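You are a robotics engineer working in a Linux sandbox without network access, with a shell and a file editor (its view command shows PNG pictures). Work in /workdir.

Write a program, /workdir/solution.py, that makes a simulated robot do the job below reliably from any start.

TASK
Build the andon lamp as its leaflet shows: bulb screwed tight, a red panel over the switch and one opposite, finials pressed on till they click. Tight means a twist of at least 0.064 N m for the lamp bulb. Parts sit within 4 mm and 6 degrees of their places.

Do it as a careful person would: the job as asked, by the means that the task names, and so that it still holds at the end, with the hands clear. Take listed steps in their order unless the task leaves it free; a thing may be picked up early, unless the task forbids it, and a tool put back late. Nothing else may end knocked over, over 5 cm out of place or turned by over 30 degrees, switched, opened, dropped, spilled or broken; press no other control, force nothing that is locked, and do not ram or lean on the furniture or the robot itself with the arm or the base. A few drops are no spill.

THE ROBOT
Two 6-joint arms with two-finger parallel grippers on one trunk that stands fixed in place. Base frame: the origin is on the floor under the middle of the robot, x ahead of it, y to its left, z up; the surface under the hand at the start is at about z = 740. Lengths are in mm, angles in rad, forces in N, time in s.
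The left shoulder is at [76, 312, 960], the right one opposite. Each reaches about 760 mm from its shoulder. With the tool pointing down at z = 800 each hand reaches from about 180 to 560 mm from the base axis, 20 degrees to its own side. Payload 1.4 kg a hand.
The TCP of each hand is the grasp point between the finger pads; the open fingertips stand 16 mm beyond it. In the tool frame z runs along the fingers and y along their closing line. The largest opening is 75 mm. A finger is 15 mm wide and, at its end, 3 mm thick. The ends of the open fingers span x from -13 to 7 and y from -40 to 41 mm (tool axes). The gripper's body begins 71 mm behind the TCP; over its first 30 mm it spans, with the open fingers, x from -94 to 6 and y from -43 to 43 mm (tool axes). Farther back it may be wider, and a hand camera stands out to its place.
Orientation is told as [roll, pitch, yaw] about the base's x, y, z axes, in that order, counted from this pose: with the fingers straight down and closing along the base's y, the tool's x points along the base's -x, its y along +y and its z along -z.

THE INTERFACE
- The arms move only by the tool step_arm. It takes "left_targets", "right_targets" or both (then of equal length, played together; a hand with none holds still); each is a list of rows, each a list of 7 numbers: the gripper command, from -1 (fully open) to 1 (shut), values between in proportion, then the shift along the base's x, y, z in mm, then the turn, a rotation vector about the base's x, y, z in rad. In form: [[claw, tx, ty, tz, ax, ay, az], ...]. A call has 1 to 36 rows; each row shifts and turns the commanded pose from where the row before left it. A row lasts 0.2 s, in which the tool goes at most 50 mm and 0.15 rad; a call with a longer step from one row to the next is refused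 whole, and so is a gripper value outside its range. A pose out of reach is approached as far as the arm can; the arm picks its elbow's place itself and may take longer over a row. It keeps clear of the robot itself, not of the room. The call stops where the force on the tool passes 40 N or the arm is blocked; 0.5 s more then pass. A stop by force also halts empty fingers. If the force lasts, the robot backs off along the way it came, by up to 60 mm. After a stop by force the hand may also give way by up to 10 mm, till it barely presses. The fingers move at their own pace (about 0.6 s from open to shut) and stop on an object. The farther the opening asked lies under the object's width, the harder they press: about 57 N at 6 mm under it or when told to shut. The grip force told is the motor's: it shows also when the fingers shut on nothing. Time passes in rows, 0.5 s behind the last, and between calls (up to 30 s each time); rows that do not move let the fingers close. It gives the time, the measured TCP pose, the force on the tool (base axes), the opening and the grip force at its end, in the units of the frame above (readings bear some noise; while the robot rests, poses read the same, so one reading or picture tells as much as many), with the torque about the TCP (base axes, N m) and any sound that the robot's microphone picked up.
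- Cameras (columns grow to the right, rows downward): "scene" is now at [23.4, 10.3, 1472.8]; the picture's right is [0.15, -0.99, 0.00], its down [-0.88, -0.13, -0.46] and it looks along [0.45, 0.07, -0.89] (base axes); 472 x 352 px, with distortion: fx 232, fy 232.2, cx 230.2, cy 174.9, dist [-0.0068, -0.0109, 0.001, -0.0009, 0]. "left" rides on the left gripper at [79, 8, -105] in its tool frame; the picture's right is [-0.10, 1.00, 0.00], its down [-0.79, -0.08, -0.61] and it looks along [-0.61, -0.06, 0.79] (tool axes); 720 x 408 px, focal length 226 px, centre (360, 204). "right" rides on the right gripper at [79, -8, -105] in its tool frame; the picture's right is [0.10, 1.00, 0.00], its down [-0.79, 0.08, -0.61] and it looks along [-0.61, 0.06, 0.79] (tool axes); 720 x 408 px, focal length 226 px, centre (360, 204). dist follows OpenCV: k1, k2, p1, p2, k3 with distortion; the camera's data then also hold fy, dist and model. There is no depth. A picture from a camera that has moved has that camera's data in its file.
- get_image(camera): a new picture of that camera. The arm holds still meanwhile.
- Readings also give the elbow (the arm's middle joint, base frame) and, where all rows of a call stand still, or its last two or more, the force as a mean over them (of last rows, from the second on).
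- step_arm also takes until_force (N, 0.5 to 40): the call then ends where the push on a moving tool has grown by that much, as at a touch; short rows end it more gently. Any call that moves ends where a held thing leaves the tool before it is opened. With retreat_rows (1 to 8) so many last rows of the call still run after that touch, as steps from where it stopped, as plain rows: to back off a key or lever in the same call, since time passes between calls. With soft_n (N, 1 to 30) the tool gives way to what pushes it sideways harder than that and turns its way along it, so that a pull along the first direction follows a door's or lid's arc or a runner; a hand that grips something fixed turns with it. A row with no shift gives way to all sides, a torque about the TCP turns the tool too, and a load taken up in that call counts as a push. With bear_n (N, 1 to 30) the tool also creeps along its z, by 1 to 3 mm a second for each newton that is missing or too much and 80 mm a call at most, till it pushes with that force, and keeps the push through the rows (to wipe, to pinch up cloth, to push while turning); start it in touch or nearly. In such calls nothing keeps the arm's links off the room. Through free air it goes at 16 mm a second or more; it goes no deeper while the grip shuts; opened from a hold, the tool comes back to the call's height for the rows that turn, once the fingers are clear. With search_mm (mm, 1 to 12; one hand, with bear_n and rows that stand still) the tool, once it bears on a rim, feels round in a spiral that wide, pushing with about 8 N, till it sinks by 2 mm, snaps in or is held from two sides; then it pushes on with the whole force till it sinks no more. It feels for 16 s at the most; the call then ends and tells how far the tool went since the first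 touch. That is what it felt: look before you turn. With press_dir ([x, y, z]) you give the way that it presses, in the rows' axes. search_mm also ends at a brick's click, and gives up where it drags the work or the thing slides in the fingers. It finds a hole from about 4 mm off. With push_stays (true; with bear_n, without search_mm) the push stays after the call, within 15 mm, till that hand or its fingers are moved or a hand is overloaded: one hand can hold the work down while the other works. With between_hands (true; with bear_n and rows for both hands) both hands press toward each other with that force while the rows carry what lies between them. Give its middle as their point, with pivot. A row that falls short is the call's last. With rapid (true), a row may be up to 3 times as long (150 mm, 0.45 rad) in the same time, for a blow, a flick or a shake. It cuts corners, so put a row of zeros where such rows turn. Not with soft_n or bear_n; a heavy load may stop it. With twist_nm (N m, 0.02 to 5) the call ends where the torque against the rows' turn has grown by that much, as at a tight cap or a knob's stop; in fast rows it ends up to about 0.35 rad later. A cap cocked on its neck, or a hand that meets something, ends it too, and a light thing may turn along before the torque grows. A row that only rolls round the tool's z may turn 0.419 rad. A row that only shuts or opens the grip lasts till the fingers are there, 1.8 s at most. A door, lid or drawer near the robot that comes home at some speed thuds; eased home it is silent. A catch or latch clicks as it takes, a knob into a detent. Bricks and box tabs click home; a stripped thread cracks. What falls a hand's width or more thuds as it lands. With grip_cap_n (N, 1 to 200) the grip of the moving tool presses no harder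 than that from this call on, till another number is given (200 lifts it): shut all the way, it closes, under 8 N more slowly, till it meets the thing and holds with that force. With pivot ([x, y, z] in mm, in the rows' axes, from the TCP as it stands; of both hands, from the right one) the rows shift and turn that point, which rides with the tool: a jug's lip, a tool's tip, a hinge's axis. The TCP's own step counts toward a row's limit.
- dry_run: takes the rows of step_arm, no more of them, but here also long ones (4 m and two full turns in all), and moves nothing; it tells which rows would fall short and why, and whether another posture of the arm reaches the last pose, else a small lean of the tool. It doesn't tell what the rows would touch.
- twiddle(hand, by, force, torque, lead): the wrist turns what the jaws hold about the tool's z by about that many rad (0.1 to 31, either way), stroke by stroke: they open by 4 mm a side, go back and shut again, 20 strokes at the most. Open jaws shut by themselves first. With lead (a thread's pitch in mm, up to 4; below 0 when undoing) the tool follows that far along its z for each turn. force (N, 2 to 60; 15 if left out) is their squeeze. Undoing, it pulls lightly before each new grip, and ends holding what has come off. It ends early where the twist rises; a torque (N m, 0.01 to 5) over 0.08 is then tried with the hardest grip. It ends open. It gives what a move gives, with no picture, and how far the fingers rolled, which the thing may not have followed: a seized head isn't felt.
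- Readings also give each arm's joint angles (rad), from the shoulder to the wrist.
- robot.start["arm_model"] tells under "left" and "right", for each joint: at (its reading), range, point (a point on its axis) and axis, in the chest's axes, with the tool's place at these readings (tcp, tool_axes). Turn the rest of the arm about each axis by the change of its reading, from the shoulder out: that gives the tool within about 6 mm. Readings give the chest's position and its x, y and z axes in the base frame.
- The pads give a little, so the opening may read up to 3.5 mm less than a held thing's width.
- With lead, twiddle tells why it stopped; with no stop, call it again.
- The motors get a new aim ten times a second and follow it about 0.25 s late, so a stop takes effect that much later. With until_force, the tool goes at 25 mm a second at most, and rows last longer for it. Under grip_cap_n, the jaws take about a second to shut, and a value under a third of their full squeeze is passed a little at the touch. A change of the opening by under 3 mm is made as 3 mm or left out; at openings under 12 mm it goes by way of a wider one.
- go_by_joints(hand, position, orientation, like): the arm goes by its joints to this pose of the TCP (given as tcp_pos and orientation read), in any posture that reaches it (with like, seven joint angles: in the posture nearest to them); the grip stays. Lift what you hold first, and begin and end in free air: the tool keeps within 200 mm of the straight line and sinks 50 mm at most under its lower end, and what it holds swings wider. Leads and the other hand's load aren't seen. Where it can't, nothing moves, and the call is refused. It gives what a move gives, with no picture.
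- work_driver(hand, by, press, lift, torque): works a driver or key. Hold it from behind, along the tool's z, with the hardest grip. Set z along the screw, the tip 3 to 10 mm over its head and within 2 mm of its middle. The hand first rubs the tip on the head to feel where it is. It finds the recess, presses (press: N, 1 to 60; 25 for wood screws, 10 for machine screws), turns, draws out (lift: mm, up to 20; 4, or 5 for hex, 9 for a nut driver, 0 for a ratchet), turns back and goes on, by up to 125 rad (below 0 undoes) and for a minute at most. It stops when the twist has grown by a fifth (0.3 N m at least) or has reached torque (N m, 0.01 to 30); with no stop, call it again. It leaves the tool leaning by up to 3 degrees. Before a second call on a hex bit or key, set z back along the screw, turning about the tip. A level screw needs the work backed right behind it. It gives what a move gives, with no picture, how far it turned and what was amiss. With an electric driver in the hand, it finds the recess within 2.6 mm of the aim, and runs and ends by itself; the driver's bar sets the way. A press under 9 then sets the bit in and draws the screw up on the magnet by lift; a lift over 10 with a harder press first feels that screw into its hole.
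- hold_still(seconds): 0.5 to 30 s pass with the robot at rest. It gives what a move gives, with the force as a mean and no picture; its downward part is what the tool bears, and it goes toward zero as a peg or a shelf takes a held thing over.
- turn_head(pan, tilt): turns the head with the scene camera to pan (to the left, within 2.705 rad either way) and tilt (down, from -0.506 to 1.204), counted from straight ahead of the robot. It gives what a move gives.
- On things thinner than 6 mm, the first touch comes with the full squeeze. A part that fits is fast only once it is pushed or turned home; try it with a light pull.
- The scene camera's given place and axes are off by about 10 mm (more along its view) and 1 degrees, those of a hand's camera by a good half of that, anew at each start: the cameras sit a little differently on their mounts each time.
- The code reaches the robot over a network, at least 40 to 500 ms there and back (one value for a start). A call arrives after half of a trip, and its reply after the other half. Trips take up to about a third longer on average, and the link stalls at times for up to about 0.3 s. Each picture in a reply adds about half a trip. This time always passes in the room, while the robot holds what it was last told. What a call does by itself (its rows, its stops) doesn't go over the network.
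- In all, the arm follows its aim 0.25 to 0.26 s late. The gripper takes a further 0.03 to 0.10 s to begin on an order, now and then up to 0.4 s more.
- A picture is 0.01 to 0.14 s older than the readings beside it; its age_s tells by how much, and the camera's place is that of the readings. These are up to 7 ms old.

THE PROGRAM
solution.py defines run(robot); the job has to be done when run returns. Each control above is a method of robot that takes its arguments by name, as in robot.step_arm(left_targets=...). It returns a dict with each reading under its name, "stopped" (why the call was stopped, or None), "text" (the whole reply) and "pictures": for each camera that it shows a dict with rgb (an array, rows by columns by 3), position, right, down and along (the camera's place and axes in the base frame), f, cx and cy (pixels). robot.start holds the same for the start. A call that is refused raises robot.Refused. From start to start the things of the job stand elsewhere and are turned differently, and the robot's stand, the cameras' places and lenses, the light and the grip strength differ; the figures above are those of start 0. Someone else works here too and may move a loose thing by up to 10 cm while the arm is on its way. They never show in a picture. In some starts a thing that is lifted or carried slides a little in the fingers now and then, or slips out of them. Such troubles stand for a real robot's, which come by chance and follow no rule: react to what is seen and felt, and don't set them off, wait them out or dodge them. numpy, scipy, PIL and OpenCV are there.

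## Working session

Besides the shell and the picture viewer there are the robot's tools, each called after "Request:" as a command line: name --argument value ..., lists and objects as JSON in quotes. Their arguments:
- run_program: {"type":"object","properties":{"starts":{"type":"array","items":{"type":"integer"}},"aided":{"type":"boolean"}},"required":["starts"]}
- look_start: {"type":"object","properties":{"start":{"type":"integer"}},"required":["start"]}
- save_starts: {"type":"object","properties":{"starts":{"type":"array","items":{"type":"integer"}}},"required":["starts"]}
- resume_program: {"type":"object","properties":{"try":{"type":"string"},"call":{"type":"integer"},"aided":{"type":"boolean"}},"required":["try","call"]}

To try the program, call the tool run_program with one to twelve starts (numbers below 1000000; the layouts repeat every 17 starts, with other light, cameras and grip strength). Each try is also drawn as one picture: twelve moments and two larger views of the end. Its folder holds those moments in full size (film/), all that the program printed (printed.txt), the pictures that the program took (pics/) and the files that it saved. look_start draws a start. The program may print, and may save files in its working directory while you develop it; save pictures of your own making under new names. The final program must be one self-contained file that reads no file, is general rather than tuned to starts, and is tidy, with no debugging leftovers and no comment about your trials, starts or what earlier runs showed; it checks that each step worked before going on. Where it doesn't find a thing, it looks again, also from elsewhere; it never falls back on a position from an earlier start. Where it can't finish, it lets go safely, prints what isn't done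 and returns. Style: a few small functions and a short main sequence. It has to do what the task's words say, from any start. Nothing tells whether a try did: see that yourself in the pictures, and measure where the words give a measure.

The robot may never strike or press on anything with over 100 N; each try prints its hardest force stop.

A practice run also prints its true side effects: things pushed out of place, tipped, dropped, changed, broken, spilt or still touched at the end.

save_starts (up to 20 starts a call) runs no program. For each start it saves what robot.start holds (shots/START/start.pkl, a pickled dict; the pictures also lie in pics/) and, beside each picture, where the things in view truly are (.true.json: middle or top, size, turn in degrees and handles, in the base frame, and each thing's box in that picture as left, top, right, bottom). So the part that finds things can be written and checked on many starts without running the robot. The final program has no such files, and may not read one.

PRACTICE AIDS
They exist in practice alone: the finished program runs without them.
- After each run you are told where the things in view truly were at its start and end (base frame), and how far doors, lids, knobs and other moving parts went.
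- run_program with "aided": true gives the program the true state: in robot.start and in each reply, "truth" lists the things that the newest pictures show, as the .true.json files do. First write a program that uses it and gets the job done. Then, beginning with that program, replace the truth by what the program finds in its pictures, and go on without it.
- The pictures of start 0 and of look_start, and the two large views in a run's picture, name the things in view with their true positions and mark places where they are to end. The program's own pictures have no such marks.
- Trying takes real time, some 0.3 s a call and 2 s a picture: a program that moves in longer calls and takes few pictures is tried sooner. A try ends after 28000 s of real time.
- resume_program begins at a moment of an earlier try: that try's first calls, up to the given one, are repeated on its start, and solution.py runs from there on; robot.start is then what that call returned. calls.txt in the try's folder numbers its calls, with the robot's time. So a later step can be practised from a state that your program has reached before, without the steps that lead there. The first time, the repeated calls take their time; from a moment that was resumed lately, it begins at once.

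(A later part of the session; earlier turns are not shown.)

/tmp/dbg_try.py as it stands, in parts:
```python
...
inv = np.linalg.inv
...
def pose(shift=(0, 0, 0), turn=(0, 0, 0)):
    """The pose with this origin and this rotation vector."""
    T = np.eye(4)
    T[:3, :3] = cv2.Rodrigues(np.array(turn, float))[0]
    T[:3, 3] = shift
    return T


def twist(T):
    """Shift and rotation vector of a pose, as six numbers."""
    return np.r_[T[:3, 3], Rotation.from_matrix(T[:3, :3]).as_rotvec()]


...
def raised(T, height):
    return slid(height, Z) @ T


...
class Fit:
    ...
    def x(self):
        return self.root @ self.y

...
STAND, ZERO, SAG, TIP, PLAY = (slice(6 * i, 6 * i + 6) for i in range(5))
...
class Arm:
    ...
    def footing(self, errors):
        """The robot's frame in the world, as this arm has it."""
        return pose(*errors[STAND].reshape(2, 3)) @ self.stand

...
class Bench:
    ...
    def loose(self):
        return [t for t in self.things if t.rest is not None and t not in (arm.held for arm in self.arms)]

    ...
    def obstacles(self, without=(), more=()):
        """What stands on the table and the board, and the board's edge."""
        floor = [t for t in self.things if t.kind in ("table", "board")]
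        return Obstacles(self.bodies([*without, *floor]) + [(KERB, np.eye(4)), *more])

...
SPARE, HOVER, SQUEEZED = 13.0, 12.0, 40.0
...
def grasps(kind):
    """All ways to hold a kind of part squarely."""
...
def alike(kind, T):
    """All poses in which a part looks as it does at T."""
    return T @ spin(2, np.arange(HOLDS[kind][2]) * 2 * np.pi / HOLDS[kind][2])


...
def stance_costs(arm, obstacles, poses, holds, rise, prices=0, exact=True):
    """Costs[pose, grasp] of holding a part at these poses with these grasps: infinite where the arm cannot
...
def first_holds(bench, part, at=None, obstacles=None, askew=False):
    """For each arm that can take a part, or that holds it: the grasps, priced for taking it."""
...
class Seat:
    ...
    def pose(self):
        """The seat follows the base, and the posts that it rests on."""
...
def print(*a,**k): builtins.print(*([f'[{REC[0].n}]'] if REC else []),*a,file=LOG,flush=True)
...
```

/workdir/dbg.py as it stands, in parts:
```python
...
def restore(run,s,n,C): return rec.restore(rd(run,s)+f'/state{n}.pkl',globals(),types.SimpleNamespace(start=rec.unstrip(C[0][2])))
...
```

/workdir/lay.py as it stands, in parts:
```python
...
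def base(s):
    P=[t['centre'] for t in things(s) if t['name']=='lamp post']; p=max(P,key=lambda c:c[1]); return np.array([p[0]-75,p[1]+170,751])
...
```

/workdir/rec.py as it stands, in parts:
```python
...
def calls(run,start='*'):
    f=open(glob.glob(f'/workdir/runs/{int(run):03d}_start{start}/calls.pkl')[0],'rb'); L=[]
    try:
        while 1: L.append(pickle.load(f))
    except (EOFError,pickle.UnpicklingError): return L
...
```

```bash
cd /workdir && cat src/d_kinematics.py src/e_arm.py src/f_room.py
```

```text
# ---------------------------------------------------------------- kinematics

LOWEST = np.array([-2.583, -1.536, 0.035, -1.536, 0.035, -2.059])
HIGHEST = np.array([3.019, 2.059, 3.054, 1.536, 3.107, 2.059])
UPPER_ARM, FOREARM, FOREARM_BEND, WRIST = 264.0, 252.24, 0.2402, 74.0
TOOL_DOWN = np.diag([-1.0, 1, -1, 1])
FLANGE = TOOL_DOWN @ pose([44, 0, 166.3])


def spin(axis, angle):
    """Turns about a coordinate axis, for any array of angles."""
    i, j = (axis + 1) % 3, (axis + 2) % 3
    T = np.tile(np.eye(4), np.shape(angle) + (1, 1))
    T[..., i, i] = T[..., j, j] = np.cos(angle)
    T[..., j, i], T[..., i, j] = np.sin(angle), -np.sin(angle)
    return T


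def links(side, q):
    """Poses of forearm, wrist and tool in the robot's frame, for joint angles q[..., 6]."""
    q = np.moveaxis(q, -1, 0)
    shoulder = pose([60, 300 * side, 960]) @ spin(2, -side * q[0]) @ pose(20 * X) @ spin(1, q[1])
    forearm = shoulder @ pose(UPPER_ARM * Z) @ spin(1, q[2] - np.pi / 2)
    wrist = forearm @ pose([245, 0, 60]) @ spin(1, q[3] - np.pi / 2) @ pose(-WRIST * Z)
    return forearm, wrist, wrist @ spin(0, side * (q[4] - np.pi / 2)) @ spin(2, side * q[5]) @ FLANGE


def joint_angles(side, T):
    """Joint angles for tool poses T[..., 4, 4]; out of reach, the arm comes out stretched."""
    wrist = T @ inv(FLANGE)
    x, y, z = np.moveaxis(wrist[..., :3, 3] - [60, 300 * side, 960], -1, 0)
    heading = np.arctan2(y, x)
    R = spin(2, -heading) @ wrist
    pitch, roll = np.arctan2(R[..., 0, 2], R[..., 2, 2]), np.arctan2(R[..., 1, 0], R[..., 1, 1])
    lean = -np.arcsin(np.clip(R[..., 1, 2], -1, 1))
    out, up = np.hypot(x, y) - 20 + WRIST * np.sin(pitch), z + WRIST * np.cos(pitch)
    span = np.hypot(out, up)
    bend = np.arccos(np.clip((span ** 2 - UPPER_ARM ** 2 - FOREARM ** 2) / (2 * UPPER_ARM * FOREARM), -1, 1))
    shoulder = np.arctan2(out, up) - np.arctan2(FOREARM * np.sin(bend), UPPER_ARM + FOREARM * np.cos(bend))
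    elbow = bend + FOREARM_BEND
    return np.stack([-side * heading, shoulder, elbow, pitch - shoulder - elbow + np.pi,
                     side * lean + np.pi / 2, side * roll], -1)


def reach_left(q):
    """How far joint angles lie inside their limits, and from the stretched elbow, in rad."""
    return np.minimum(np.minimum(q - LOWEST, HIGHEST - q).min(-1), 0.5 * (q[..., 2] - FOREARM_BEND - 0.2))


# ---------------------------------------------------------------- one arm

OPEN = 75.0
SHAKE = np.outer([20, -17, 14, -11, 8, -5, 2, 0], [0.6, 1.7, -1.2, 1.2, 1, 0.9]) / 1000
# Errors of an arm: its stand, joint zeros, sag per joint, tool offset, and play in the joints.
STAND, ZERO, SAG, TIP, PLAY = (slice(6 * i, 6 * i + 6) for i in range(5))
ERROR_SPREAD = np.r_[15, 15, 10, np.array([10, 10, 12, 5, 4, 3, 50, 45, 50, 1, 4, 4, 7, 4, 1]) / 1000,
                     0.6, 0.6, 0.6, np.array([3, 3, 3, 2.6, 1.1, 1, 1.5, 2, 1.6]) / 1000]
STIFFNESS = np.array([80, 80, 80, 10, 10, 10]) * 1000.0
USUAL_SAG, BACKLASH = np.array([[0, 8, 4, 10, 0, 0], [0, 0, 0, 1.8, 2.6, 0.8]]) / 1000


class Setback(Exception):
    """A step did not work out, and may be tried again."""


def gravity_loads(side, q):
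    """Roughly how hard gravity turns each joint, on a scale of one."""
    def height(angles):
        return apply_each(links(side, angles)[2], np.array([-40.0, 0, -110]))[..., 2]

    sinking = (height(q)[..., None] - height(q[..., None, :] + 1e-4 * np.eye(6))) / 1e-4
    return sinking / [400, 400, 250, 130, 60, 20]


def apply_each(T, points):
    return (T[..., :3, :3] @ points[..., None])[..., 0] + T[..., :3, 3]


def foot_of(part, T):
    return apply(T, part.shape.points[:, 2].min() * Z)


def claw_for(width):
    return float(np.clip(1 - 2 * width / OPEN, -1, 1))


def paces(rows):
    """Shares of the way after each row of a move that starts and ends gently."""
    count = int(rows) + 3 if rows > 0.5 else 1
    pace = np.minimum(np.arange(1, count + 1), np.arange(count, 0, -1)).clip(0, 3)
    return np.cumsum(pace) / pace.sum()


class Arm:
    """Moves one arm, and keeps an estimate of how its true pose differs from its readings."""

    def __init__(self, robot, name):
        self.robot, self.name, self.side = robot, name, 1 if name == "left" else -1
        self.stand = np.eye(4)
        self.errors, self.cover = np.zeros(30), np.diag(ERROR_SPREAD ** 2)
        right, along = (unit(np.array([a, b * self.side, c])) * s for a, b, c, s in
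                        ((-0.098, 0.995, 0, self.side), (-0.609, -0.06, 0.791, 1)))
        self.mount = frame(right, np.cross(along, right), along, [79, 8 * self.side, -104.5])
        self.fingers = [Shape(finger_solids(s, s == self.side)) for s in (1, -1)]
        self.palm = Shape(palm_solids(self.side))
        self.held, self.claw, self.heard = None, -1.0, ""
        self.refused, self.balked = [], []
        self.read(robot.start)
        self.aim = self.seen_at = self.q

    def read(self, reply):
        tool = pose(reply[self.name + "_tcp_pos"],
                    Rotation.from_euler("xyz", reply[self.name + "_orientation"]).as_rotvec())
        self.q = joint_angles(self.side, tool @ TOOL_DOWN)
        self.width, self.reply = reply[self.name + "_grip_width"], reply
        self.heard += reply.get("heard", "")
        self.force = np.array(reply[self.name + "_ft_force"])
        self.torque = np.array(reply[self.name + "_torque"])  #dbg

    def slack(self, q, errors):
        load = gravity_loads(self.side, q)
        return errors[ZERO] + errors[PLAY] + (USUAL_SAG + errors[SAG]) * load + BACKLASH * np.tanh(8 * load)

    def footing(self, errors):
        """The robot's frame in the world, as this arm has it."""
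        return pose(*errors[STAND].reshape(2, 3)) @ self.stand

    def frames(self, q, errors=None):
        """True poses of forearm, wrist and tool in the world, at readings q."""
        e = self.errors if errors is None else errors
        forearm, wrist, tool = links(self.side, q + self.slack(q, e))
        return self.footing(e) @ np.stack([forearm, wrist, tool @ pose(*e[TIP].reshape(2, 3))], -3)

    @property
    def tool(self):
        return self.frames(self.q)[2]

    def angles(self, T):
        """Readings that put the tool at the poses T, and how far inside the reach they are."""
        true = joint_angles(self.side, inv(self.footing(self.errors)) @ T @ inv(pose(*self.errors[TIP].reshape(2, 3))))
        q = true - self.slack(true - self.slack(true, self.errors), self.errors)
        missed = norm(self.frames(q)[..., 2, :3, 3] - T[..., :3, 3], axis=-1)
        return q, reach_left(q) - missed / 300

    def rough_reach(self, T):
        q = joint_angles(self.side, inv(self.stand) @ T)
        return np.where(q[..., 2] > FOREARM_BEND + 1e-3, reach_left(q), -1)

    def doubt(self):
        """Covariance of the tool's pose, and the gain that turns a correction of it into errors."""
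        kept = np.ones(30)
        kept[PLAY] = np.exp(-abs(self.q - self.seen_at).max() / 0.4 - 0.02)
        self.errors, self.seen_at = self.errors * kept, self.q
        self.cover = self.cover * np.outer(kept, kept) + np.diag((1 - kept ** 2) * ERROR_SPREAD ** 2)
        H = slopes(lambda step: self.frames(self.q, self.errors + step)[2], 30)
        spread = H @ self.cover @ H.T
        return spread, self.cover @ H.T @ inv(spread)

    def learn(self, correction, narrowing, gain):
        self.errors = self.errors + gain @ correction
        self.cover = self.cover - gain @ narrowing @ gain.T

    def hand(self, width=None):
        """The gripper's bodies in the tool's frame."""
        half = (self.width if width is None else width) / 2
        return [(self.fingers[0], pose(half * Y)), (self.fingers[1], pose(-half * Y)),
                (self.palm, np.eye(4)), (MOTOR, np.eye(4))]

    def lost_hold(self):
        return self.held is not None and self.width < max(self.grip - 9, min(self.grip / 2, 9))

    def picture(self):
        return View(self.robot.get_image(camera=self.name)["pictures"][self.name])

    def steps(self, path):
        tools = links(self.side, np.array(path))[2]
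        return np.array([gap(a, b) for a, b in zip(tools, tools[1:])])

    def play(self, path, **options):
        """Sends joint angles as rows."""
        stops = [self.aim, *np.clip(path, LOWEST, HIGHEST)]
        steps = self.steps(stops)
        counts = np.maximum(norm(steps[:, :3], axis=1) / 48, norm(steps[:, 3:], axis=1) / 0.14).astype(int) + 1
        path = [q for a, b, n in zip(stops, stops[1:], counts) for q in np.linspace(a, b, n + 1)[1:]]
        for first in range(0, len(path), 36):
            part = np.array(path[first:first + 36])
            rows = [[self.claw, *map(float, step)] for step in self.steps(np.r_[[self.aim], part])]
            self.read(self.robot.step_arm(**{self.name + "_targets": rows}, **options))
            self.aim = part[-1]
            short = "out of reach" in self.reply["text"]
            if "robot's body" in self.reply["text"] or "leant on" in self.reply["text"]:
                self.refused.append(path[-1])
            if self.reply["stopped"] or short or self.lost_hold() or abs(self.q - self.aim)[:3].max() > 0.3:
                self.aim = self.q
                raise Setback(f"the {self.name} arm was stopped: {self.reply['stopped'] or 'it fell short'}")

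    def eased(self, start, end, speed):
        """Joint angles for each row of a smooth move at about this many mm a second."""
        steps = self.steps(np.linspace(start, end, 11))
        rows = 10 * max(norm(steps[:, :3], axis=1).max() / min(0.2 * speed, 45),
                        norm(steps[:, 3:], axis=1).max() / min(0.001 * speed, 0.135))
        return list(start + np.outer(paces(rows), end - start))

    def move(self, stops, shake=True):
        """Moves through joint angles in free air; a fading shake at the end frees the joints of their friction."""
        path = [q for a, b in zip([self.aim] + list(stops), stops) for q in self.eased(a, b, 200)]
        self.play(path + list(path[-1] + SHAKE) * shake)
        if shake:
            self.aim = self.q

    def leaned(self, T):
        """Like angles; but to spare wrist and elbow, the tool leans about its point or the foot of what it holds."""
        q, reach = self.angles(T)
        point = pose(foot_of(self.held, self.held.pose)) if self.held else np.eye(4)
        for _ in range(3):
            _, wrist, tool = np.moveaxis(self.frames(q), -3, 0)
            slack = (UPPER_ARM + FOREARM) * (1 - np.cos((q[..., 2] - FOREARM_BEND) / 2))
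            stretch = (5 - slack + norm((tool - T)[..., :3, 3], axis=-1)) / 240
            lean = np.maximum(0.6 * (q[..., 3] - HIGHEST[3] + 0.025), stretch).clip(0, 0.06)
            if lean.any():
                T = T @ point
                T[..., :3, :3] = Rotation.from_rotvec(-lean[..., None] * wrist[..., :3, 1]).as_matrix() @ T[..., :3, :3]
                T = T @ inv(point)
                q, reach = self.angles(T)
        return q, reach

    def reachable(self, T, margin=-0.04):
        q, reach = self.leaned(T)
        if np.min(reach) < margin:
            raise Setback(f"out of the {self.name} arm's reach")
        return q

    def glide(self, T, shake=False, speed=80):
        """Moves the tool's aim straight to a pose."""
        start = self.frames(self.aim)[2]
        step = gap(start, T)
        shares = paces(5 * norm(step * [1, 1, 1, 150, 150, 150]) / speed)
        path = list(self.reachable(np.array([nudged(start, share * step) for share in shares])))
        self.play(path + list(path[-1] + SHAKE) if shake else path)

    def settle(self, T, tolerance=1.0, tries=2):
        """Brings the tool straight to a pose in free air, as exactly as it can."""
        for _ in range(tries):
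            self.glide(T, shake=True)
            self.aim, miss = self.q, gap(self.tool, T)
            if norm(miss[:3] * [1, 1, 0.5]) < tolerance:
                break

    def softness(self, q, point):
        """How far each joint gives at readings q[n], for each newton with which a point of the tool pushes."""
        moved = apply_each(self.frames(q[:, None] + 1e-4 * np.eye(7, 6, -1))[:, :, 2], point)
        return (moved[:, 1:] - moved[:, :1]) / 1e-4 / STIFFNESS[:, None]

    def strength(self, q):
        """How hard the fingertips can press down at readings q[n], before the aim leads too far for the robot."""
        pushes = np.arange(1, 41)
        aims = q - np.multiply.outer(pushes, self.softness(q, 13 * Z)[..., 2])
        tool, led = links(self.side, q)[2], links(self.side, aims)[2]
        shift, turn = norm((led - tool)[..., :3, 3], axis=-1), (led * tool)[..., :3, :3].sum((-1, -2))
        near = (shift < 140) & (turn > 1 + 2 * np.cos(0.465)) & (reach_left(aims) > -0.01)
        return np.cumprod(near, axis=0).sum(0)

    def feel(self, T, point, steps, **options):
        """Works the tool through small steps about the pose T, with the joints trembling against their friction.

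        Each step tells its number of rows, and the shift, the turn about the point and the push at the point
        that are reached by then.  The aim leads the soft joints by as much as they give under that push.
        """
        ends = np.cumsum([step[0] for step in steps])
        rows = np.arange(1, ends[-1] + 1)
        values = np.array([np.interp(rows, ends, column) for column in np.array([np.r_[s[1:]] for s in steps]).T]).T
        q = self.reachable(np.array([pose(point + v[:3], v[3:6]) @ pose(-point) @ T for v in values]), -0.12)
        give = np.einsum("njk,nk->nj", self.softness(q, apply(inv(T), point)), values[:, 6:])
        tremble = np.outer((-1) ** rows * np.minimum(1, (ends[-1] - rows) / 4), 0.7 * SHAKE[0])
        self.play(q + give + tremble, **options)

    def set_fingers(self, width, **options):
        self.claw = claw_for(width)
        self.play([self.aim], **options)


# ---------------------------------------------------------------- keeping clear

ROOMY = 32.0
LEVER = np.array([400, 400, 300, 200, 200, 100])
TRUNK = Shape(box("black", (-200, 147), 832, (600, 852)) + box("black", (-60, 75), 110, (852, 1600))
              + [block for y, half in itertools.product((300, -300), ((45, 28), (28, 45)))
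                 for block in placed(box("black", 2 * half[0], 2 * half[1], (852, 975)), pose([60, y, 0]))])
KERB = Shape([box("light", x, y, (TABLE_TOP, -3))[0] for x, y in (
    ((-209.4, -206), 898), ((124.8, 128.2), 898), ((-209, 128), (445.5, 449)), ((-209, 128), (-449, -445.5)))])
OPEN_HAND = Shape(placed(finger_solids(1, False), pose(37.5 * Y)) + placed(finger_solids(-1, False), pose(-37.5 * Y)))
LIMBS = [Shape(box("white", (0, 245), 80, (-35, 100))),
         Shape(box("black", (-35, 40), 70, (-32, 40)) + box("black", (-35, 40), 90, (40, 108))
               + box("black", (40, 95), 62, (-31, 45)))]


@functools.cache
def skin(shape, spacing):
    """Points spread over the faces of a body."""
    points = []
    for _, corners in shape.solids:
        for triangle in corners[ConvexHull(corners).simplices]:
            n = int(norm(triangle - np.roll(triangle, 1, 0), axis=1).max() / spacing * 2) + 1
            points.append([(i, j, n - i - j) for i in range(n + 1) for j in range(n + 1 - i)] @ triangle / n)
    points = np.concatenate(points)
    outermost = points[np.argsort(-norm(points - points.mean(0), axis=1))]
    return outermost[np.unique(outermost // spacing, axis=0, return_index=True)[1]]


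@functools.cache
def patches(shape, spacing):
    """The skin of a body in bunches of 16 neighbouring points."""
    bunches, ready = [skin(shape, spacing)], []
    while bunches:
        p = bunches.pop()
        if len(p) <= 16:
            ready.append(np.resize(p, (16, 3)))
        else:
            bunches += np.array_split(p[np.argsort(p[:, np.ptp(p, axis=0).argmax()])], 2)
    return np.array(ready)


class Obstacles:
    """Bodies in the world, each of their solids taken as a block."""

    def __init__(self, bodies, roomy=16.0):
        self.roomy = roomy
        self.into = np.array([pose(-c.mean(0)) @ inv(T) for shape, T in bodies for c in shape.corners])
        self.half = np.concatenate([np.ptp(shape.corners, axis=1) / 2 for shape, _ in bodies])

    @staticmethod
    def distance(local, half):
        out = abs(local) - half
        return norm(np.maximum(out, 0), axis=-1) + np.minimum(out.max(-1), 0)

    def gaps(self, points):
        """Distance from each point to the nearest block."""
        return functools.reduce(np.minimum, (self.distance(apply(T, points), half)
                                             for T, half in zip(self.into, self.half)))

    def clearance(self, shape, poses, spacing, berth=0.0):
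        """Free room round a body at each of its poses, less the berth it needs, as far as it matters."""
        points = patches(shape, spacing)
        centres = points.mean(1)
        radii, middle = norm(points - centres[:, None], axis=2).max(1), centres.mean(0)
        local = self.into @ poses[:, None]
        bound = norm(points - middle, axis=2).max() + berth + self.roomy
        which, block = np.nonzero(self.distance(apply_each(local, middle), self.half) < bound)
        local, half = local[which, block, :3].transpose(0, 2, 1), self.half[block, None]
        rough = self.distance(centres @ local[:, :3] + local[:, 3:], half)
        pair, patch = np.nonzero(rough < radii + berth + self.roomy)
        near = self.distance(points[patch] @ local[pair, :3] + local[pair, 3:], half[pair]).min(1)
        room = np.full(len(poses), self.roomy)
        np.minimum.at(room, which[pair], near - berth)
        return room


def arm_clearance(arm, q, obstacles, width, load=None):
    """Free room round the arm at joint angles q[n]; load is (shape, pose in the tool's frame)."""
    forearm, wrist, tool = np.moveaxis(arm.frames(q), 1, 0)
    parts = [(finger, tool @ slid(s * width / 2, Y), 4, 0) for finger, s in zip(arm.fingers, (1, -1))]
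    parts += [(arm.palm, tool, 8, 2), (HEEL, tool, 10, 0), (MOTOR, tool, 10, 3), (BRACKET, tool, 8, 3)]
    parts += [(load[0], tool @ load[1], 6, 0)] if load else []
    limbs = [(shape, T, 16, 6) for shape, T in zip(LIMBS, (forearm, wrist))]
    trunk, (*told_limbs, told) = Obstacles([(TRUNK, np.eye(4))]), links(arm.side, q)
    own = [(OPEN_HAND, told, 12, 28), (MOTOR, told, 16, 42), (BRACKET, told, 16, 14)]
    own += [(shape, T, 16, berth) for shape, T, berth in zip(LIMBS, told_limbs, (5, 12))]
    own += [(load[0], told @ load[1], 12, 10)] if load else []
    refused = [norm((q - bad) * LEVER, axis=1) / 4 - 10 for bad in arm.refused]
    return np.min([obstacles.clearance(*part) for part in parts + limbs]
                  + [2 * trunk.clearance(*part) for part in own] + refused, axis=0)


def way_up(arm, q, clearance):
    """Joint angles that lead from q up and out into the open, step by step."""
    way = [q]
    for stride in (15, 20, 25, 30, 40, 50, 60, 70):
        steps = way[-1] + stride * unit(RANDOM.normal([0, -0.7, -0.3, 0, 0, 0], 1, (50, 6))) / LEVER
        room = clearance(np.r_[steps, (steps + way[-1]) / 2]).reshape(2, -1)
        downward, height = arm.frames(steps)[:, 2, 2, 2:].T
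        worth = room.min(0) + room[0] + height.clip(None, 430) - 80 * downward
        way.append(steps[(worth + 1000 * reach_left(steps).clip(None, 0.04)).argmax()])
    return way[1:]


def shortest_way(nodes, free):
    """The shortest chain of free steps from the first node to the second, or None."""
    cost, known = norm((nodes[:, None] - nodes) * LEVER, axis=2) + 60, set()
    for _ in range(150):
        _, following = dijkstra(cost, indices=1, return_predecessors=True)
        way = [0]
        while way[-1] not in (1, -9999):
            way.append(following[way[-1]])
        if way[-1] != 1:
            break
        for a, b in sorted(zip(way, way[1:]), key=lambda pair: cost[pair]):
            if (a, b) not in known and not free(nodes[a], nodes[b]):
                cost[[a, b]] *= 1.03
                cost[a, b] = cost[b, a] = np.inf
                break
            known.add((a, b))
        else:
            return list(nodes[way[1:]])
    return None


def route(arm, goal, clearance):
    """Joint angles to pass on a free way to the goal: the farther from its ends, the more room it keeps."""
    ends = nodes = np.array([arm.aim, goal])
    allowed = np.minimum(0.8 * clearance(ends), clearance(ends)) - 1
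    for growth, most, extra in ((0.25, 30, None), (0.25, 30, 0), (0.15, 24, 20), (0.08, 16, 30), (0.04, 10, 60)):
        def blocked(q):
            need = allowed + growth * norm((q[:, None] - ends) * LEVER, axis=2)
            return clearance(q) < need.min(1).clip(None, most)

        def free(a, b):
            return not blocked(np.linspace(a, b, int(norm((b - a) * LEVER) / 16) + 3)).any()

        if extra is not None:
            ups = np.array([way_up(arm, end, clearance) for end in ends])
            between = ups[0, -1] + RANDOM.uniform(0, 1, (extra, 1)) * (ups[1, -1] - ups[0, -1])
            nodes = np.r_[ups.reshape(-1, 6), between + RANDOM.normal(0, 0.2, (extra, 6))]
            nodes = np.r_[ends, nodes[(reach_left(nodes) > 0.02) & ~blocked(nodes)]]
        way = shortest_way(nodes, free)
        if way:
            print("  tight route", most) if most < 24 else None  #dbg
            return way
    raise Setback("no free way for the arm")
```

```bash
cd /workdir && cat > t92.py <<'E'
from dbg import *
import sys,time
run,s,n=map(int,sys.argv[1:4])
C=rec.calls(run,s); b,_=restore(run,s,n,C)
seat=[x for x in b.seats if not x.part][0]
print(seat.kind, seat.pose[:3,3], 'base', twist(b.base.pose))
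for a in b.arms: print(a.name, inv(a.footing(a.errors))[:3,3], a.errors[ZERO].round(3))
for part in [t for t in b.loose() if t.kind==seat.kind]:
    print('part',part.pose[:3,3], part.lift)
    opts=first_holds(b,part)
    for arm,holds in opts:
        print(arm.name,len(holds), holds['price'].min())
        tools=part.pose@holds['tool']
        tilt=np.degrees(np.arccos(-tools[:,2,2]))
        for h,t,T in sorted(zip(holds,tilt,tools),key=lambda x:x[0]['price'])[:12]: print('   ',h['middle'],round(t),T[:3,2].round(2),T[:3,0].round(2),round(h['price'],1))
        for drop in seat.drops:
            goals=alike(seat.kind,raised(seat.pose,drop))
            cost=stance_costs(arm,b.obstacles([part]),goals,holds,seat.entry+HOVER-drop)
            print('  drop',drop,np.isfinite(cost).sum(),cost.min())
    for arm in b.arms:
      for drop in seat.drops:
        holds=grasps(seat.kind).copy()
        goals=alike(seat.kind,raised(seat.pose,drop))
        cost=stance_costs(arm,b.obstacles([part]),goals,holds,seat.entry+HOVER-drop)
        print('ALL',arm.name,drop,np.isfinite(cost).sum(),cost.min())
        for g,k in zip(*np.unravel_index(np.argsort(cost.ravel())[:8],cost.shape)):
            T=goals[g]@holds['tool'][k]
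            if np.isfinite(cost[g,k]): print('     ',holds['middle'][k],T[:3,2].round(2),T[:3,0].round(2),cost[g,k].round(1))
E
python t92.py 34 111 453
```

```text
cream panel [-37.66 -51.33  97.8 ] base [-41.41   3.76  -0.    -0.     0.     0.07]
left [511.44  98.78 743.67] [-0.   -0.    0.   -0.1  -0.01  0.02]
right [477.02  96.28 746.91] [ 0.   -0.    0.01  0.03  0.01 -0.04]
```

```bash
cd /workdir && cat src/g_bench.py src/l_survey.py; cat >> t92.py <<'E'
for t in b.things: print(t.kind,t.pose[:3,3].round(),t.seated,t.rest,t.doubted)
print([ (x.kind,bool(x.part)) for x in b.seats])
E
python t92.py 34 111 453
```

```text
# ---------------------------------------------------------------- the bench and what is on it

PARKED = np.array([-0.72, -0.05, 1.55, 1.4, 1.57, -0.3])
LIFT = 30.0
SEEN_TWICE = np.array([1.0, 1.0, 0.8, 0.02, 0.02, 0.02])
IN_RACK = np.array([0.8, 1.5, 0.3, 0.004, 0.02, 0.01])
NUDGED = np.array([2.0, 2.0, 0.015])
STANDING = np.array([0.5, 0.5, 0.3, 0.004, 0.004, 0.02])


class Thing:
    """Something on the bench, with the covariance of its pose.  While it is held, its pose is in the tool's frame.

    A part that lies loose has a rest, which is its way of lying; lift is the height at which it comes free.
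    """

    def __init__(self, kind, T, spread=SEEN_TWICE, landmark=False):
        self.kind, self.shape, self.pose = kind, SHAPES[kind], T
        self.cover, self.landmark, self.seated = np.diag(np.square(spread)), landmark, False
        self.rest, self.lift, self.doubted, self.unseen, self.balks = None, LIFT, False, 0, 0


def kit():
    """The things whose places on the board are given."""
    things = [Thing("table", np.eye(4)), Thing("bin", np.eye(4))]
    things += [Thing(kind, np.eye(4), landmark=True) for kind in ("board", "stands", "base")]
    things += [Thing("post", pose([*stand, 88]), STANDING, True) for stand in STANDS]
    return things + [Thing(kind, pose([*rack, 62], np.pi / 2 * Z), IN_RACK)
                     for kind, rack in zip(2 * ["red panel", "cream panel"], RACKS)]


class Bench:
    """The robot's picture of the bench, kept up to date with its cameras."""

    def __init__(self, robot):
        self.robot, self.things = robot, kit()
        self.arms = [Arm(robot, "left"), Arm(robot, "right")]
        self.head_error, self.astray = np.eye(4), []
        self.base = next(thing for thing in self.things if thing.kind == "base")
        self.base.seated, self.lamp_cover = True, np.diag(NUDGED ** 2) / 25
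        self.seats = lamp_seats(self.base)

    def other(self, arm):
        return self.arms[arm is self.arms[0]]

    def held(self):
        return self.arms[0].held or self.arms[1].held

    def next_seat(self, kind):
        return next(seat for seat in self.seats if seat.kind == kind and not seat.part)

    def lose(self, part, place):
        """Forgets a part that is not where it was, and notes where to look for it."""
        self.things = [thing for thing in self.things if thing is not part]
        self.astray.append((part.kind, place))
        for seat in self.seats:
            seat.part = None if seat.part is part else seat.part

    def loose(self):
        return [t for t in self.things if t.rest is not None and t not in (arm.held for arm in self.arms)]

    def bodies(self, without=()):
        """Shapes and poses of the things that no hand holds."""
        left_out = [*without, *(arm.held for arm in self.arms)]
        return [(thing.shape, thing.pose) for thing in self.things if thing not in left_out]

    def arm_bodies(self, arm):
        forearm, wrist, tool = arm.frames(arm.q)
        hand = arm.hand() + [(BRACKET, np.eye(4))]
        return [(shape, tool @ T) for shape, T in hand] + list(zip(LIMBS, (forearm, wrist)))

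    def obstacles(self, without=(), more=()):
        """What stands on the table and the board, and the board's edge."""
        floor = [t for t in self.things if t.kind in ("table", "board")]
        return Obstacles(self.bodies([*without, *floor]) + [(KERB, np.eye(4)), *more])

    def travel(self, arm, goal, shake=True):
        """Takes an arm to joint angles on a free way, once the other arm is parked."""
        other = self.other(arm)
        if abs(other.q - PARKED).max() > 0.1 and goal is not PARKED:
            self.travel(other, PARKED, shake=False)
        obstacles = Obstacles(self.bodies() + self.arm_bodies(other), ROOMY)
        width, load = max(arm.width, OPEN * (1 - arm.claw) / 2), arm.held and (arm.held.shape, arm.held.pose)
        arm.move(route(arm, goal, lambda q: arm_clearance(arm, q, obstacles, width, load)), shake)

    def match(self, arm, view, spread, free, marks):
        """Fits the tool's pose, the lamp's slide and the poses of the free things to a hand camera's picture."""
        tool, eye = arm.tool, inv(arm.mount)

        def model(x):
            world = eye @ inv(nudged(tool, x[:6]))
            lamp = world @ self.lamp_slide(x[6:9])
            poses = [nudged(t.pose, step) for t, step in zip(free, x[9:].reshape(-1, 6))] + [t.pose for t in marks]
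            return [[(t.shape, (lamp if t.seated else world) @ T) for t, T in zip([*free, *marks], poses)]]

        rest = self.bodies([*free, *marks]) + self.arm_bodies(self.other(arm))
        hand = arm.hand() + ([(arm.held.shape, arm.held.pose)] if arm.held else [])
        others = [(shape, eye @ inv(tool) @ T) for shape, T in rest] + [(shape, eye @ T) for shape, T in hand]
        prior = block_diag(spread, self.lamp_cover, *(t.cover + 1e-8 * np.eye(6) for t in free))
        faith = [1] * len(free) + [1 if t.landmark else 0.01 for t in marks]
        lost, fits = np.trace(spread[3:, 3:]) > 0.02 ** 2, []
        for attempt in range(10 if lost else 1):
            fit = Fit([view], model, [others], prior, faith=faith)
            fit.y[:6] = RANDOM.normal(0, 1, 6) * (attempt > 0)
            fit.share, fit.length = fit.align().support()
            fit.quality = fit.share @ (fit.length * faith) / (fit.length @ faith + 50)
            fit.good, fit.lost = bool(fit.quality > (0.55 if lost else 0.28)), lost
            fits.append(fit)
            if fit.quality > 0.65:
                break
        return max(fits, key=lambda fit: fit.quality)

    def look(self, arm, free=(), view=None):
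        """Takes a picture, and corrects the poses of the arm, the lamp and the free things by it."""
        fresh, view = not view, view or arm.picture()
        spread, gain = arm.doubt()
        marks = [t for t in self.things if t.kind not in ("table", "bin") and t not in [*free, self.held()]]
        view.pose = arm.tool @ arm.mount
        view.others = view.sees([body for a in self.arms for body in self.arm_bodies(a)])
        fit = self.match(arm, view, spread, free, marks)
        lamp = fit.length * [t.seated for t in [*free, *marks]]
        lamp_share = fit.share @ lamp / lamp.sum() if lamp.sum() > 400 else 1
        view.placed, view.lamp_amiss = fit.good, lamp_share < 0.15
        view.quality, view.lamp = fit.quality, (round(fit.share @ lamp / (lamp.sum() + 1), 2), round(lamp.sum()))  #dbg
        if fresh and lamp_share < 0.27 and not fit.lost and self.find_lamp(view):
            return self.look(arm, free, view)
        for k, thing in enumerate(free):
            thing.pose = nudged(thing.pose, fit.x[6 * k + 9:6 * k + 15])
            thing.share, thing.length = fit.share[k], fit.length[k]
        if view.placed:
            arm.learn(fit.x[:6], spread - fit.covariance[:6, :6], gain)
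            self.move_lamp(self.lamp_slide(fit.x[6:9]))
            self.lamp_cover = fit.covariance[6:9, 6:9] + np.diag(NUDGED ** 2) / 400
        view.pose = arm.tool @ arm.mount
        return view

    def find_lamp(self, view):
        """Searches a picture for a lamp that was pushed aside; tells whether it was found."""
        seated = [thing for thing in self.things if thing.seated]
        others = view.sees(self.bodies(seated)) + view.others

        def model(x):
            return [view.sees([(t.shape, self.lamp_slide(x) @ t.pose) for t in seated])]

        for attempt in range(24):
            fit = Fit([view], model, [others], [55, 55, 0.2])
            fit.y = RANDOM.normal(0, min(attempt / 8, 1), 3)
            share, length = fit.search((8, 5, 3, 2, 1.2), 300, 0.4).refine().support()
            if share @ length > 0.5 * length.sum() + 60:
                print("  LAMP FOUND", fit.x * [1, 1, 1000], attempt, round(share @ length / length.sum(), 2))  #dbg
                self.move_lamp(self.lamp_slide(fit.x))
                self.lamp_cover = np.diag(NUDGED ** 2)
                return True
        print("  lamp not found", view.lamp)  #dbg
        return False

    def lamp_slide(self, step):
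        """The motion of the lamp when it slides and turns on the board."""
        return self.base.pose @ pose([*step[:2], 0], step[2] * Z) @ inv(self.base.pose)

    def move_lamp(self, motion):
        for thing in self.things:
            if thing.seated:
                thing.pose = motion @ thing.pose

    def head_view(self):
        view = View(self.robot.get_image(camera="scene")["pictures"]["scene"])
        view.pose = self.head_error @ self.arms[0].stand @ view.told
        view.others = view.sees([body for arm in self.arms for body in self.arm_bodies(arm)])
        return view

    def find_board(self, view):
        """Sets the world frame from a picture of the head camera."""
        bodies = [(t.shape, t.pose) for t in self.things if t.kind != "table"]
        for _ in range(12):
            guess = pose([RANDOM.normal(465, 25), RANDOM.uniform(-100, 200), 751])
            view.pose = inv(guess) @ view.told

            def model(x):
                return [[(shape, inv(view.pose) @ pose(x[:3], x[3:]) @ T) for shape, T in bodies]]

            fit = Fit([view], model, [[(SHAPES["table"], inv(view.pose))]], [45, 70, 12, 0.015, 0.015, 0.04])
            share, _ = fit.search((8, 5, 3, 2, 1.2), 1200).refine().support()
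            if share[3] > 0.5 and share.mean() > 0.4:
                world = guess @ pose(fit.x[:3], fit.x[3:])
                scale = (view.told[2, 3] - 751) / (view.told[2, 3] - world[2, 3])
                upright = pose(view.told[:3, 3] + scale * (world - view.told)[:3, 3], twist(world)[5] * Z)
                self.head_error = inv(world) @ upright
                for arm in self.arms:
                    arm.stand = inv(upright)
                view.pose = inv(world) @ view.told
                return True
        return False

    def find_leaflet(self, view):
        others = [(shape, inv(view.pose) @ T) for shape, T in self.bodies()]
        best = 0, pose([150, 40, TABLE_TOP])
        for y in (-60, 10, 80, 150):
            def at(x):
                return pose([200 + x[0], y + x[1], TABLE_TOP], x[2] * Z)

            fit = Fit([view], lambda x: [[(SHAPES["leaflet"], inv(view.pose) @ at(x))]], [others], [30, 40, 0.08])
            share = fit.search((6, 3, 1.5)).refine().support()[0][0]
            if share > max(best[0], 0.4):
                best = share, at(fit.x)
        self.things.append(Thing("leaflet", best[1]))


def calibrate_mount(arm, views, widths):
    """Finds where the camera sits on the hand from the gripper's outline in its own pictures."""
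    def model(x):
        return [[(shape, inv(nudged(arm.mount, x)) @ T) for shape, T in arm.hand(w)[:3]] for w in widths]

    others = [[(MOTOR, inv(arm.mount))]] * len(views)
    fits = [Fit(views, model, others, [5, 5, 5, 0.008, 0.008, 0.008]).search((8, 5, 3, 2)).refine((4, 3, 2, 1.5))
            for _ in range(3)]
    best = max(fits, key=lambda fit: fit.support()[0].mean())
    arm.mount = nudged(arm.mount, best.x)


# ---------------------------------------------------------------- searching the bench

KIT = {"battery": 1, "holder": 1, "bulb": 1, "plain rail": 2, "lipped rail": 2, "finial": 4,
       "post": 4, "red panel": 2, "cream panel": 2}


def missing(bench, kind):
    return KIT[kind] - sum(thing.kind == kind for thing in bench.things)


def glance(bench, points, wish, distance, arms=None, liking=lambda eye: 1):
    """A picture from where a hand shows most of the points wished for, in a list that is empty if there is none."""
    arm, q = best_viewpoint(bench, arms or bench.arms, points, wish, distance, liking)
    if not arm:
        return []
    bench.travel(arm, q, shake=False)
    view = bench.look(arm)
    return [study(bench, view)] if view.placed else []


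def close_view(bench, part, earlier):
    """A glance at a part from near by, and from another side than the earlier ones."""
    def liking(eye):
        sides = [norm(np.cross(unit(eye - middle), unit(view.pose[:3, 3] - middle))) for view in earlier]
        return min(sides + [0.75]) / norm(eye - middle)

    middle, points = part.pose[:3, 3], apply(part.pose, skin(part.shape, 6))
    points = points[RANDOM.choice(len(points), 40)]
    return glance(bench, points, np.ones(40), (150, 300), liking=liking)


def examine(bench, part):
    """Measures a part by close pictures from new sides till two fits agree; tells whether it is there."""
    views, part.doubted = [], False
    for least in (POSSIBLE, 0.2, 0.24, 0.24):
        views += close_view(bench, part, views) or close_view(bench, part, views)
        if views:
            bench.things.remove(part)
            if part.rest is None:
                found = fitted(part.kind, part.pose, LYING_ASLANT / 2, views[-3:], bench.bodies())
            else:
                found = detect(bench, part.kind, views, floor_grid(bench, 4, part.pose[:3, 3], 35), part)
            print("  examined", part.kind, part.pose[:3, 3].round(), [(round(v.quality, 2), round(norm((v.pose - part.pose)[:3, 3]))) for v in views], found and (found.pose[:3, 3].round(), found.rest, getattr(found, "flat", 0), round(np.degrees(np.arccos(found.pose[2, 2].clip(-1, 1)))), round(found.share, 2), round(found.merit, 2), true(part.kind, found.pose[:3, 3])))  #dbg
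            keep(bench, part, views, found)  #dbg
            bench.things.append(part)
            if not found or found.merit < least:
                return False
            change = gap(nearest_alike(part.kind, part.pose, found.pose), found.pose)
            part.pose, part.rest = found.pose, found.rest
            if len(views) > 1 and found.merit > LIKELY and norm(change[:3]) < 3 and norm(change[3:]) < 0.25:
                break
    return True


def note_parts(bench, kind, views, places):
    """Adds the missing parts of a kind that the pictures show; gives the places that are still open."""
    doubts = 0
    while missing(bench, kind) and views and doubts < 2:
        part = detect(bench, kind, views, places)
        if not part or part.merit < POSSIBLE:
            break
        print("  found", kind, part.pose[:3, 3].round(), part.rest, round(part.merit, 2), true(kind, part.pose[:3, 3]))  #dbg
        bench.things.append(part)
        if not examine(bench, part):
            bench.things.remove(part)
            doubts, places = doubts + 1, places[norm(places - part.pose[:3, 3], axis=1) > 30]
    return places


def look_round(bench, kinds, centre, radius, batches, views=()):
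    """Takes batches of pictures round a point from ever new places, till no part of these kinds is missing."""
    points, views = floor_grid(bench, 20, centre, radius), list(views)
    points = points[bench.obstacles().gaps(points) > 5]
    wish, places = np.ones(len(points)), dict.fromkeys(kinds, floor_grid(bench, 4, centre, radius))
    for shots in batches if len(points) else ():
        if any(missing(bench, kind) for kind in kinds):
            for view in (view for _ in range(shots) for view in glance(bench, points, wish, (185, 380))):
                wish *= 1 - 0.97 * insight(view, view.pose, points, view.sees(bench.bodies()) + view.others)
                views.append(view)
            places = {kind: note_parts(bench, kind, views[-9:], places[kind]) for kind in kinds}
    return views


def catch_up(bench):
    """Examines the parts that are in doubt, and looks for those that went astray round where they were."""
    if bench.held():
        return
    for part in [thing for thing in bench.things if thing.doubted]:
        if not any(examine(bench, part) for _ in range(1 + (part.rest is None))):
            bench.lose(part, part.pose[:3, 3])
    while bench.astray:
        kind, place = bench.astray.pop()
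        look_round(bench, [kind], place, 150, (2, 2, 2))


def calibrate(bench):
    """Parks the arms, and finds where their cameras sit."""
    start = bench.robot.start
    for arm in bench.arms:
        arm.claw, arm.lens = 0.6, View(start["pictures"][arm.name])
        arm.move([PARKED])
        calibrate_mount(arm, [arm.lens, arm.picture()], [start[arm.name + "_grip_width"], arm.width])
    return True


def find_board(bench):
    """Finds the board and the leaflet with the head camera."""
    for pan, tilt in ((None, None), (0.1, 1.0), (-0.2, 0.9), (0.4, 0.9)):
        if pan is not None:
            bench.robot.turn_head(pan=pan, tilt=tilt)
        view = bench.head_view()
        if bench.find_board(view):
            bench.find_leaflet(view)
            bench.overview = study(bench, view)
            return True
    raise Setback("the board with the lamp base is not in sight")


def get_bearings(bench, arm):
    """Shows the board to a hand's camera from high up, for a first measure of the arm's errors."""
    corners = np.c_[70 * np.array(CORNERS), np.full(4, BASE_TOP + 1)]
    if not glance(bench, corners, np.ones(4), (330, 420), [arm]):
        raise Setback(f"the {arm.name} hand's camera does not find the board")
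    return True


def redness(bench, panel, views):
    """How red the pictures show the faces of a panel."""
    points = apply(panel.pose, np.array(list(itertools.product(range(-35, 36, 7), (-2.1, 2.1), range(-48, 49, 8)))))
    red, total = 0, 1e-6
    for view in views:
        shown = insight(view, view.pose, points, view.sees(bench.bodies()) + view.others)
        red, total = red + shown @ probe(view, points[None])[0][0, :, 0], total + shown.sum()
    return red / total


def survey(bench):
    """Looks for all loose parts, and tells the red panels from the cream ones."""
    views = look_round(bench, KIT, 0 * X, 700, (6, 3, 3), [bench.overview])
    panels = sorted((t for t in bench.things if "panel" in t.kind), key=lambda panel: -redness(bench, panel, views))
    print("  panels", [(p.kind[0], round(redness(bench, p, views), 2)) for p in panels])  #dbg
    for panel, kind in zip(panels, 2 * ["red panel"] + 2 * ["cream panel"]):
        panel.kind, panel.shape = kind, SHAPES[kind]
    return True
cream panel [-37.66 -51.33  97.8 ] base [-41.41   3.76  -0.    -0.     0.     0.07]
left [511.44  98.78 743.67] [-0.   -0.    0.   -0.1  -0.01  0.02]
right [477.02  96.28 746.91] [ 0.   -0.    0.01  0.03  0.01 -0.04]
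table [0. 0. 0.] False None False
bin [0. 0. 0.] False None False
board [0. 0. 0.] False None False
stands [0. 0. 0.] False None False
base [-41.   4.  -0.] True None False
post [  9.  62. 104.] True None False
post [ 17. -47. 104.] True None False
post [-100.   55.  104.] True None False
post [-93. -55. 104.] True None False
red panel [14.  7. 98.] True None False
cream panel [-45.  58.  98.] True None False
red panel [-97.  -0.  98.] True None False
cream panel [ 53. 170.  62.] False None False
leaflet [191. -33. -11.] False None False
battery [-41.   4.  21.] True None False
holder [-41.   4.  45.] True None False
plain rail [-50. 275.   5.] False 0 False
plain rail [-33. 520.  -4.] False 1 False
lipped rail [-51. 364.   9.] False 0 False
lipped rail [-50. 409.  11.] False 0 False
finial [ -62. -207.    9.] False 0 False
finial [ -75. -117.    9.] False 0 False
finial [ -16. -174.    9.] False 0 False
bulb [-41.   4.  71.] True None False
[('battery', True), ('holder', True), ('bulb', True), ('post', True), ('post', True), ('post', True), ('post', True), ('red panel', True), ('red panel', True), ('cream panel', True), ('cream panel', False), ('plain rail', False), ('plain rail', False), ('lipped rail', False), ('lipped rail', False), ('finial', False), ('finial', False), ('finial', False), ('finial', False)]
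```

```bash
cd /workdir && sed -i 's/for part in \[t for t in b.loose() if t.kind==seat.kind\]/for part in [t for t in b.things if t.kind==seat.kind and not t.seated]/; /^for t in b.things: print/d; /^print(\[ (x.kind/d' t92.py && python t92.py 34 111 453
```

```text
cream panel [-37.66 -51.33  97.8 ] base [-41.41   3.76  -0.    -0.     0.     0.07]
left [511.44  98.78 743.67] [-0.   -0.    0.   -0.1  -0.01  0.02]
right [477.02  96.28 746.91] [ 0.   -0.    0.01  0.03  0.01 -0.04]
part [ 53. 170.  62.] 30.0
ALL left 0 132 1.0477876070864616
      [ 0.  0. 53.] [ 0.57  0.04 -0.82] [-0.82 -0.06 -0.57] 1.0
      [ 0.  0. 53.] [ 0.57  0.04 -0.82] [-0.82 -0.06 -0.57] 1.0
      [ 0.  0. 53.] [ 0.64  0.04 -0.77] [-0.76 -0.05 -0.64] 1.3
      [ 0.  0. 53.] [ 0.64  0.04 -0.77] [-0.76 -0.05 -0.64] 1.3
      [-16.   0.  53.] [ 0.64  0.04 -0.77] [-0.76 -0.05 -0.64] 1.7
      [16.  0. 53.] [ 0.64  0.04 -0.77] [-0.76 -0.05 -0.64] 1.7
      [-16.   0.  53.] [ 0.71  0.05 -0.71] [-0.71 -0.05 -0.71] 1.9
      [16.  0. 53.] [ 0.71  0.05 -0.71] [-0.71 -0.05 -0.71] 1.9
ALL left 20 105 1.0477876070864616
      [ 0.  0. 53.] [ 0.57  0.04 -0.82] [-0.82 -0.06 -0.57] 1.0
      [ 0.  0. 53.] [ 0.57  0.04 -0.82] [-0.82 -0.06 -0.57] 1.0
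      [ 0.  0. 53.] [ 0.64  0.04 -0.77] [-0.76 -0.05 -0.64] 1.2
      [ 0.  0. 53.] [ 0.64  0.04 -0.77] [-0.76 -0.05 -0.64] 1.2
      [ 0.  0. 53.] [ 0.71  0.05 -0.71] [-0.71 -0.05 -0.71] 1.3
      [ 0.  0. 53.] [ 0.71  0.05 -0.71] [-0.71 -0.05 -0.71] 1.3
      [ 0.  0. 53.] [ 0.76  0.05 -0.64] [-0.64 -0.04 -0.77] 1.5
      [ 0.  0. 53.] [ 0.76  0.05 -0.64] [-0.64 -0.04 -0.77] 1.5
ALL right 0 94 1.8735536634150352
      [-16.   0.  53.] [ 0.71  0.05 -0.71] [-0.71 -0.05 -0.71] 1.9
      [16.  0. 53.] [ 0.71  0.05 -0.71] [-0.71 -0.05 -0.71] 1.9
      [ 0.  0. 53.] [ 0.71  0.05 -0.71] [-0.71 -0.05 -0.71] 1.9
      [ 0.  0. 53.] [ 0.71  0.05 -0.71] [-0.71 -0.05 -0.71] 1.9
      [ 0.  0. 53.] [ 0.64  0.04 -0.77] [-0.76 -0.05 -0.64] 2.0
      [ 0.  0. 53.] [ 0.64  0.04 -0.77] [-0.76 -0.05 -0.64] 2.0
      [-16.   0.  53.] [ 0.76  0.05 -0.64] [-0.64 -0.04 -0.77] 2.3
      [16.  0. 53.] [ 0.76  0.05 -0.64] [-0.64 -0.04 -0.77] 2.3
ALL right 20 168 1.340220330081702
      [ 0.  0. 53.] [ 0.71  0.05 -0.71] [-0.71 -0.05 -0.71] 1.3
      [ 0.  0. 53.] [ 0.71  0.05 -0.71] [-0.71 -0.05 -0.71] 1.3
      [ 0.  0. 53.] [ 0.76  0.05 -0.64] [-0.64 -0.04 -0.77] 1.5
      [ 0.  0. 53.] [ 0.76  0.05 -0.64] [-0.64 -0.04 -0.77] 1.5
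      [-16.   0.  53.] [ 0.64  0.04 -0.77] [-0.76 -0.05 -0.64] 1.8
      [16.  0. 53.] [ 0.64  0.04 -0.77] [-0.76 -0.05 -0.64] 1.8
      [-16.   0.  53.] [ 0.71  0.05 -0.71] [-0.71 -0.05 -0.71] 1.9
      [16.  0. 53.] [ 0.71  0.05 -0.71] [-0.71 -0.05 -0.71] 1.9
```

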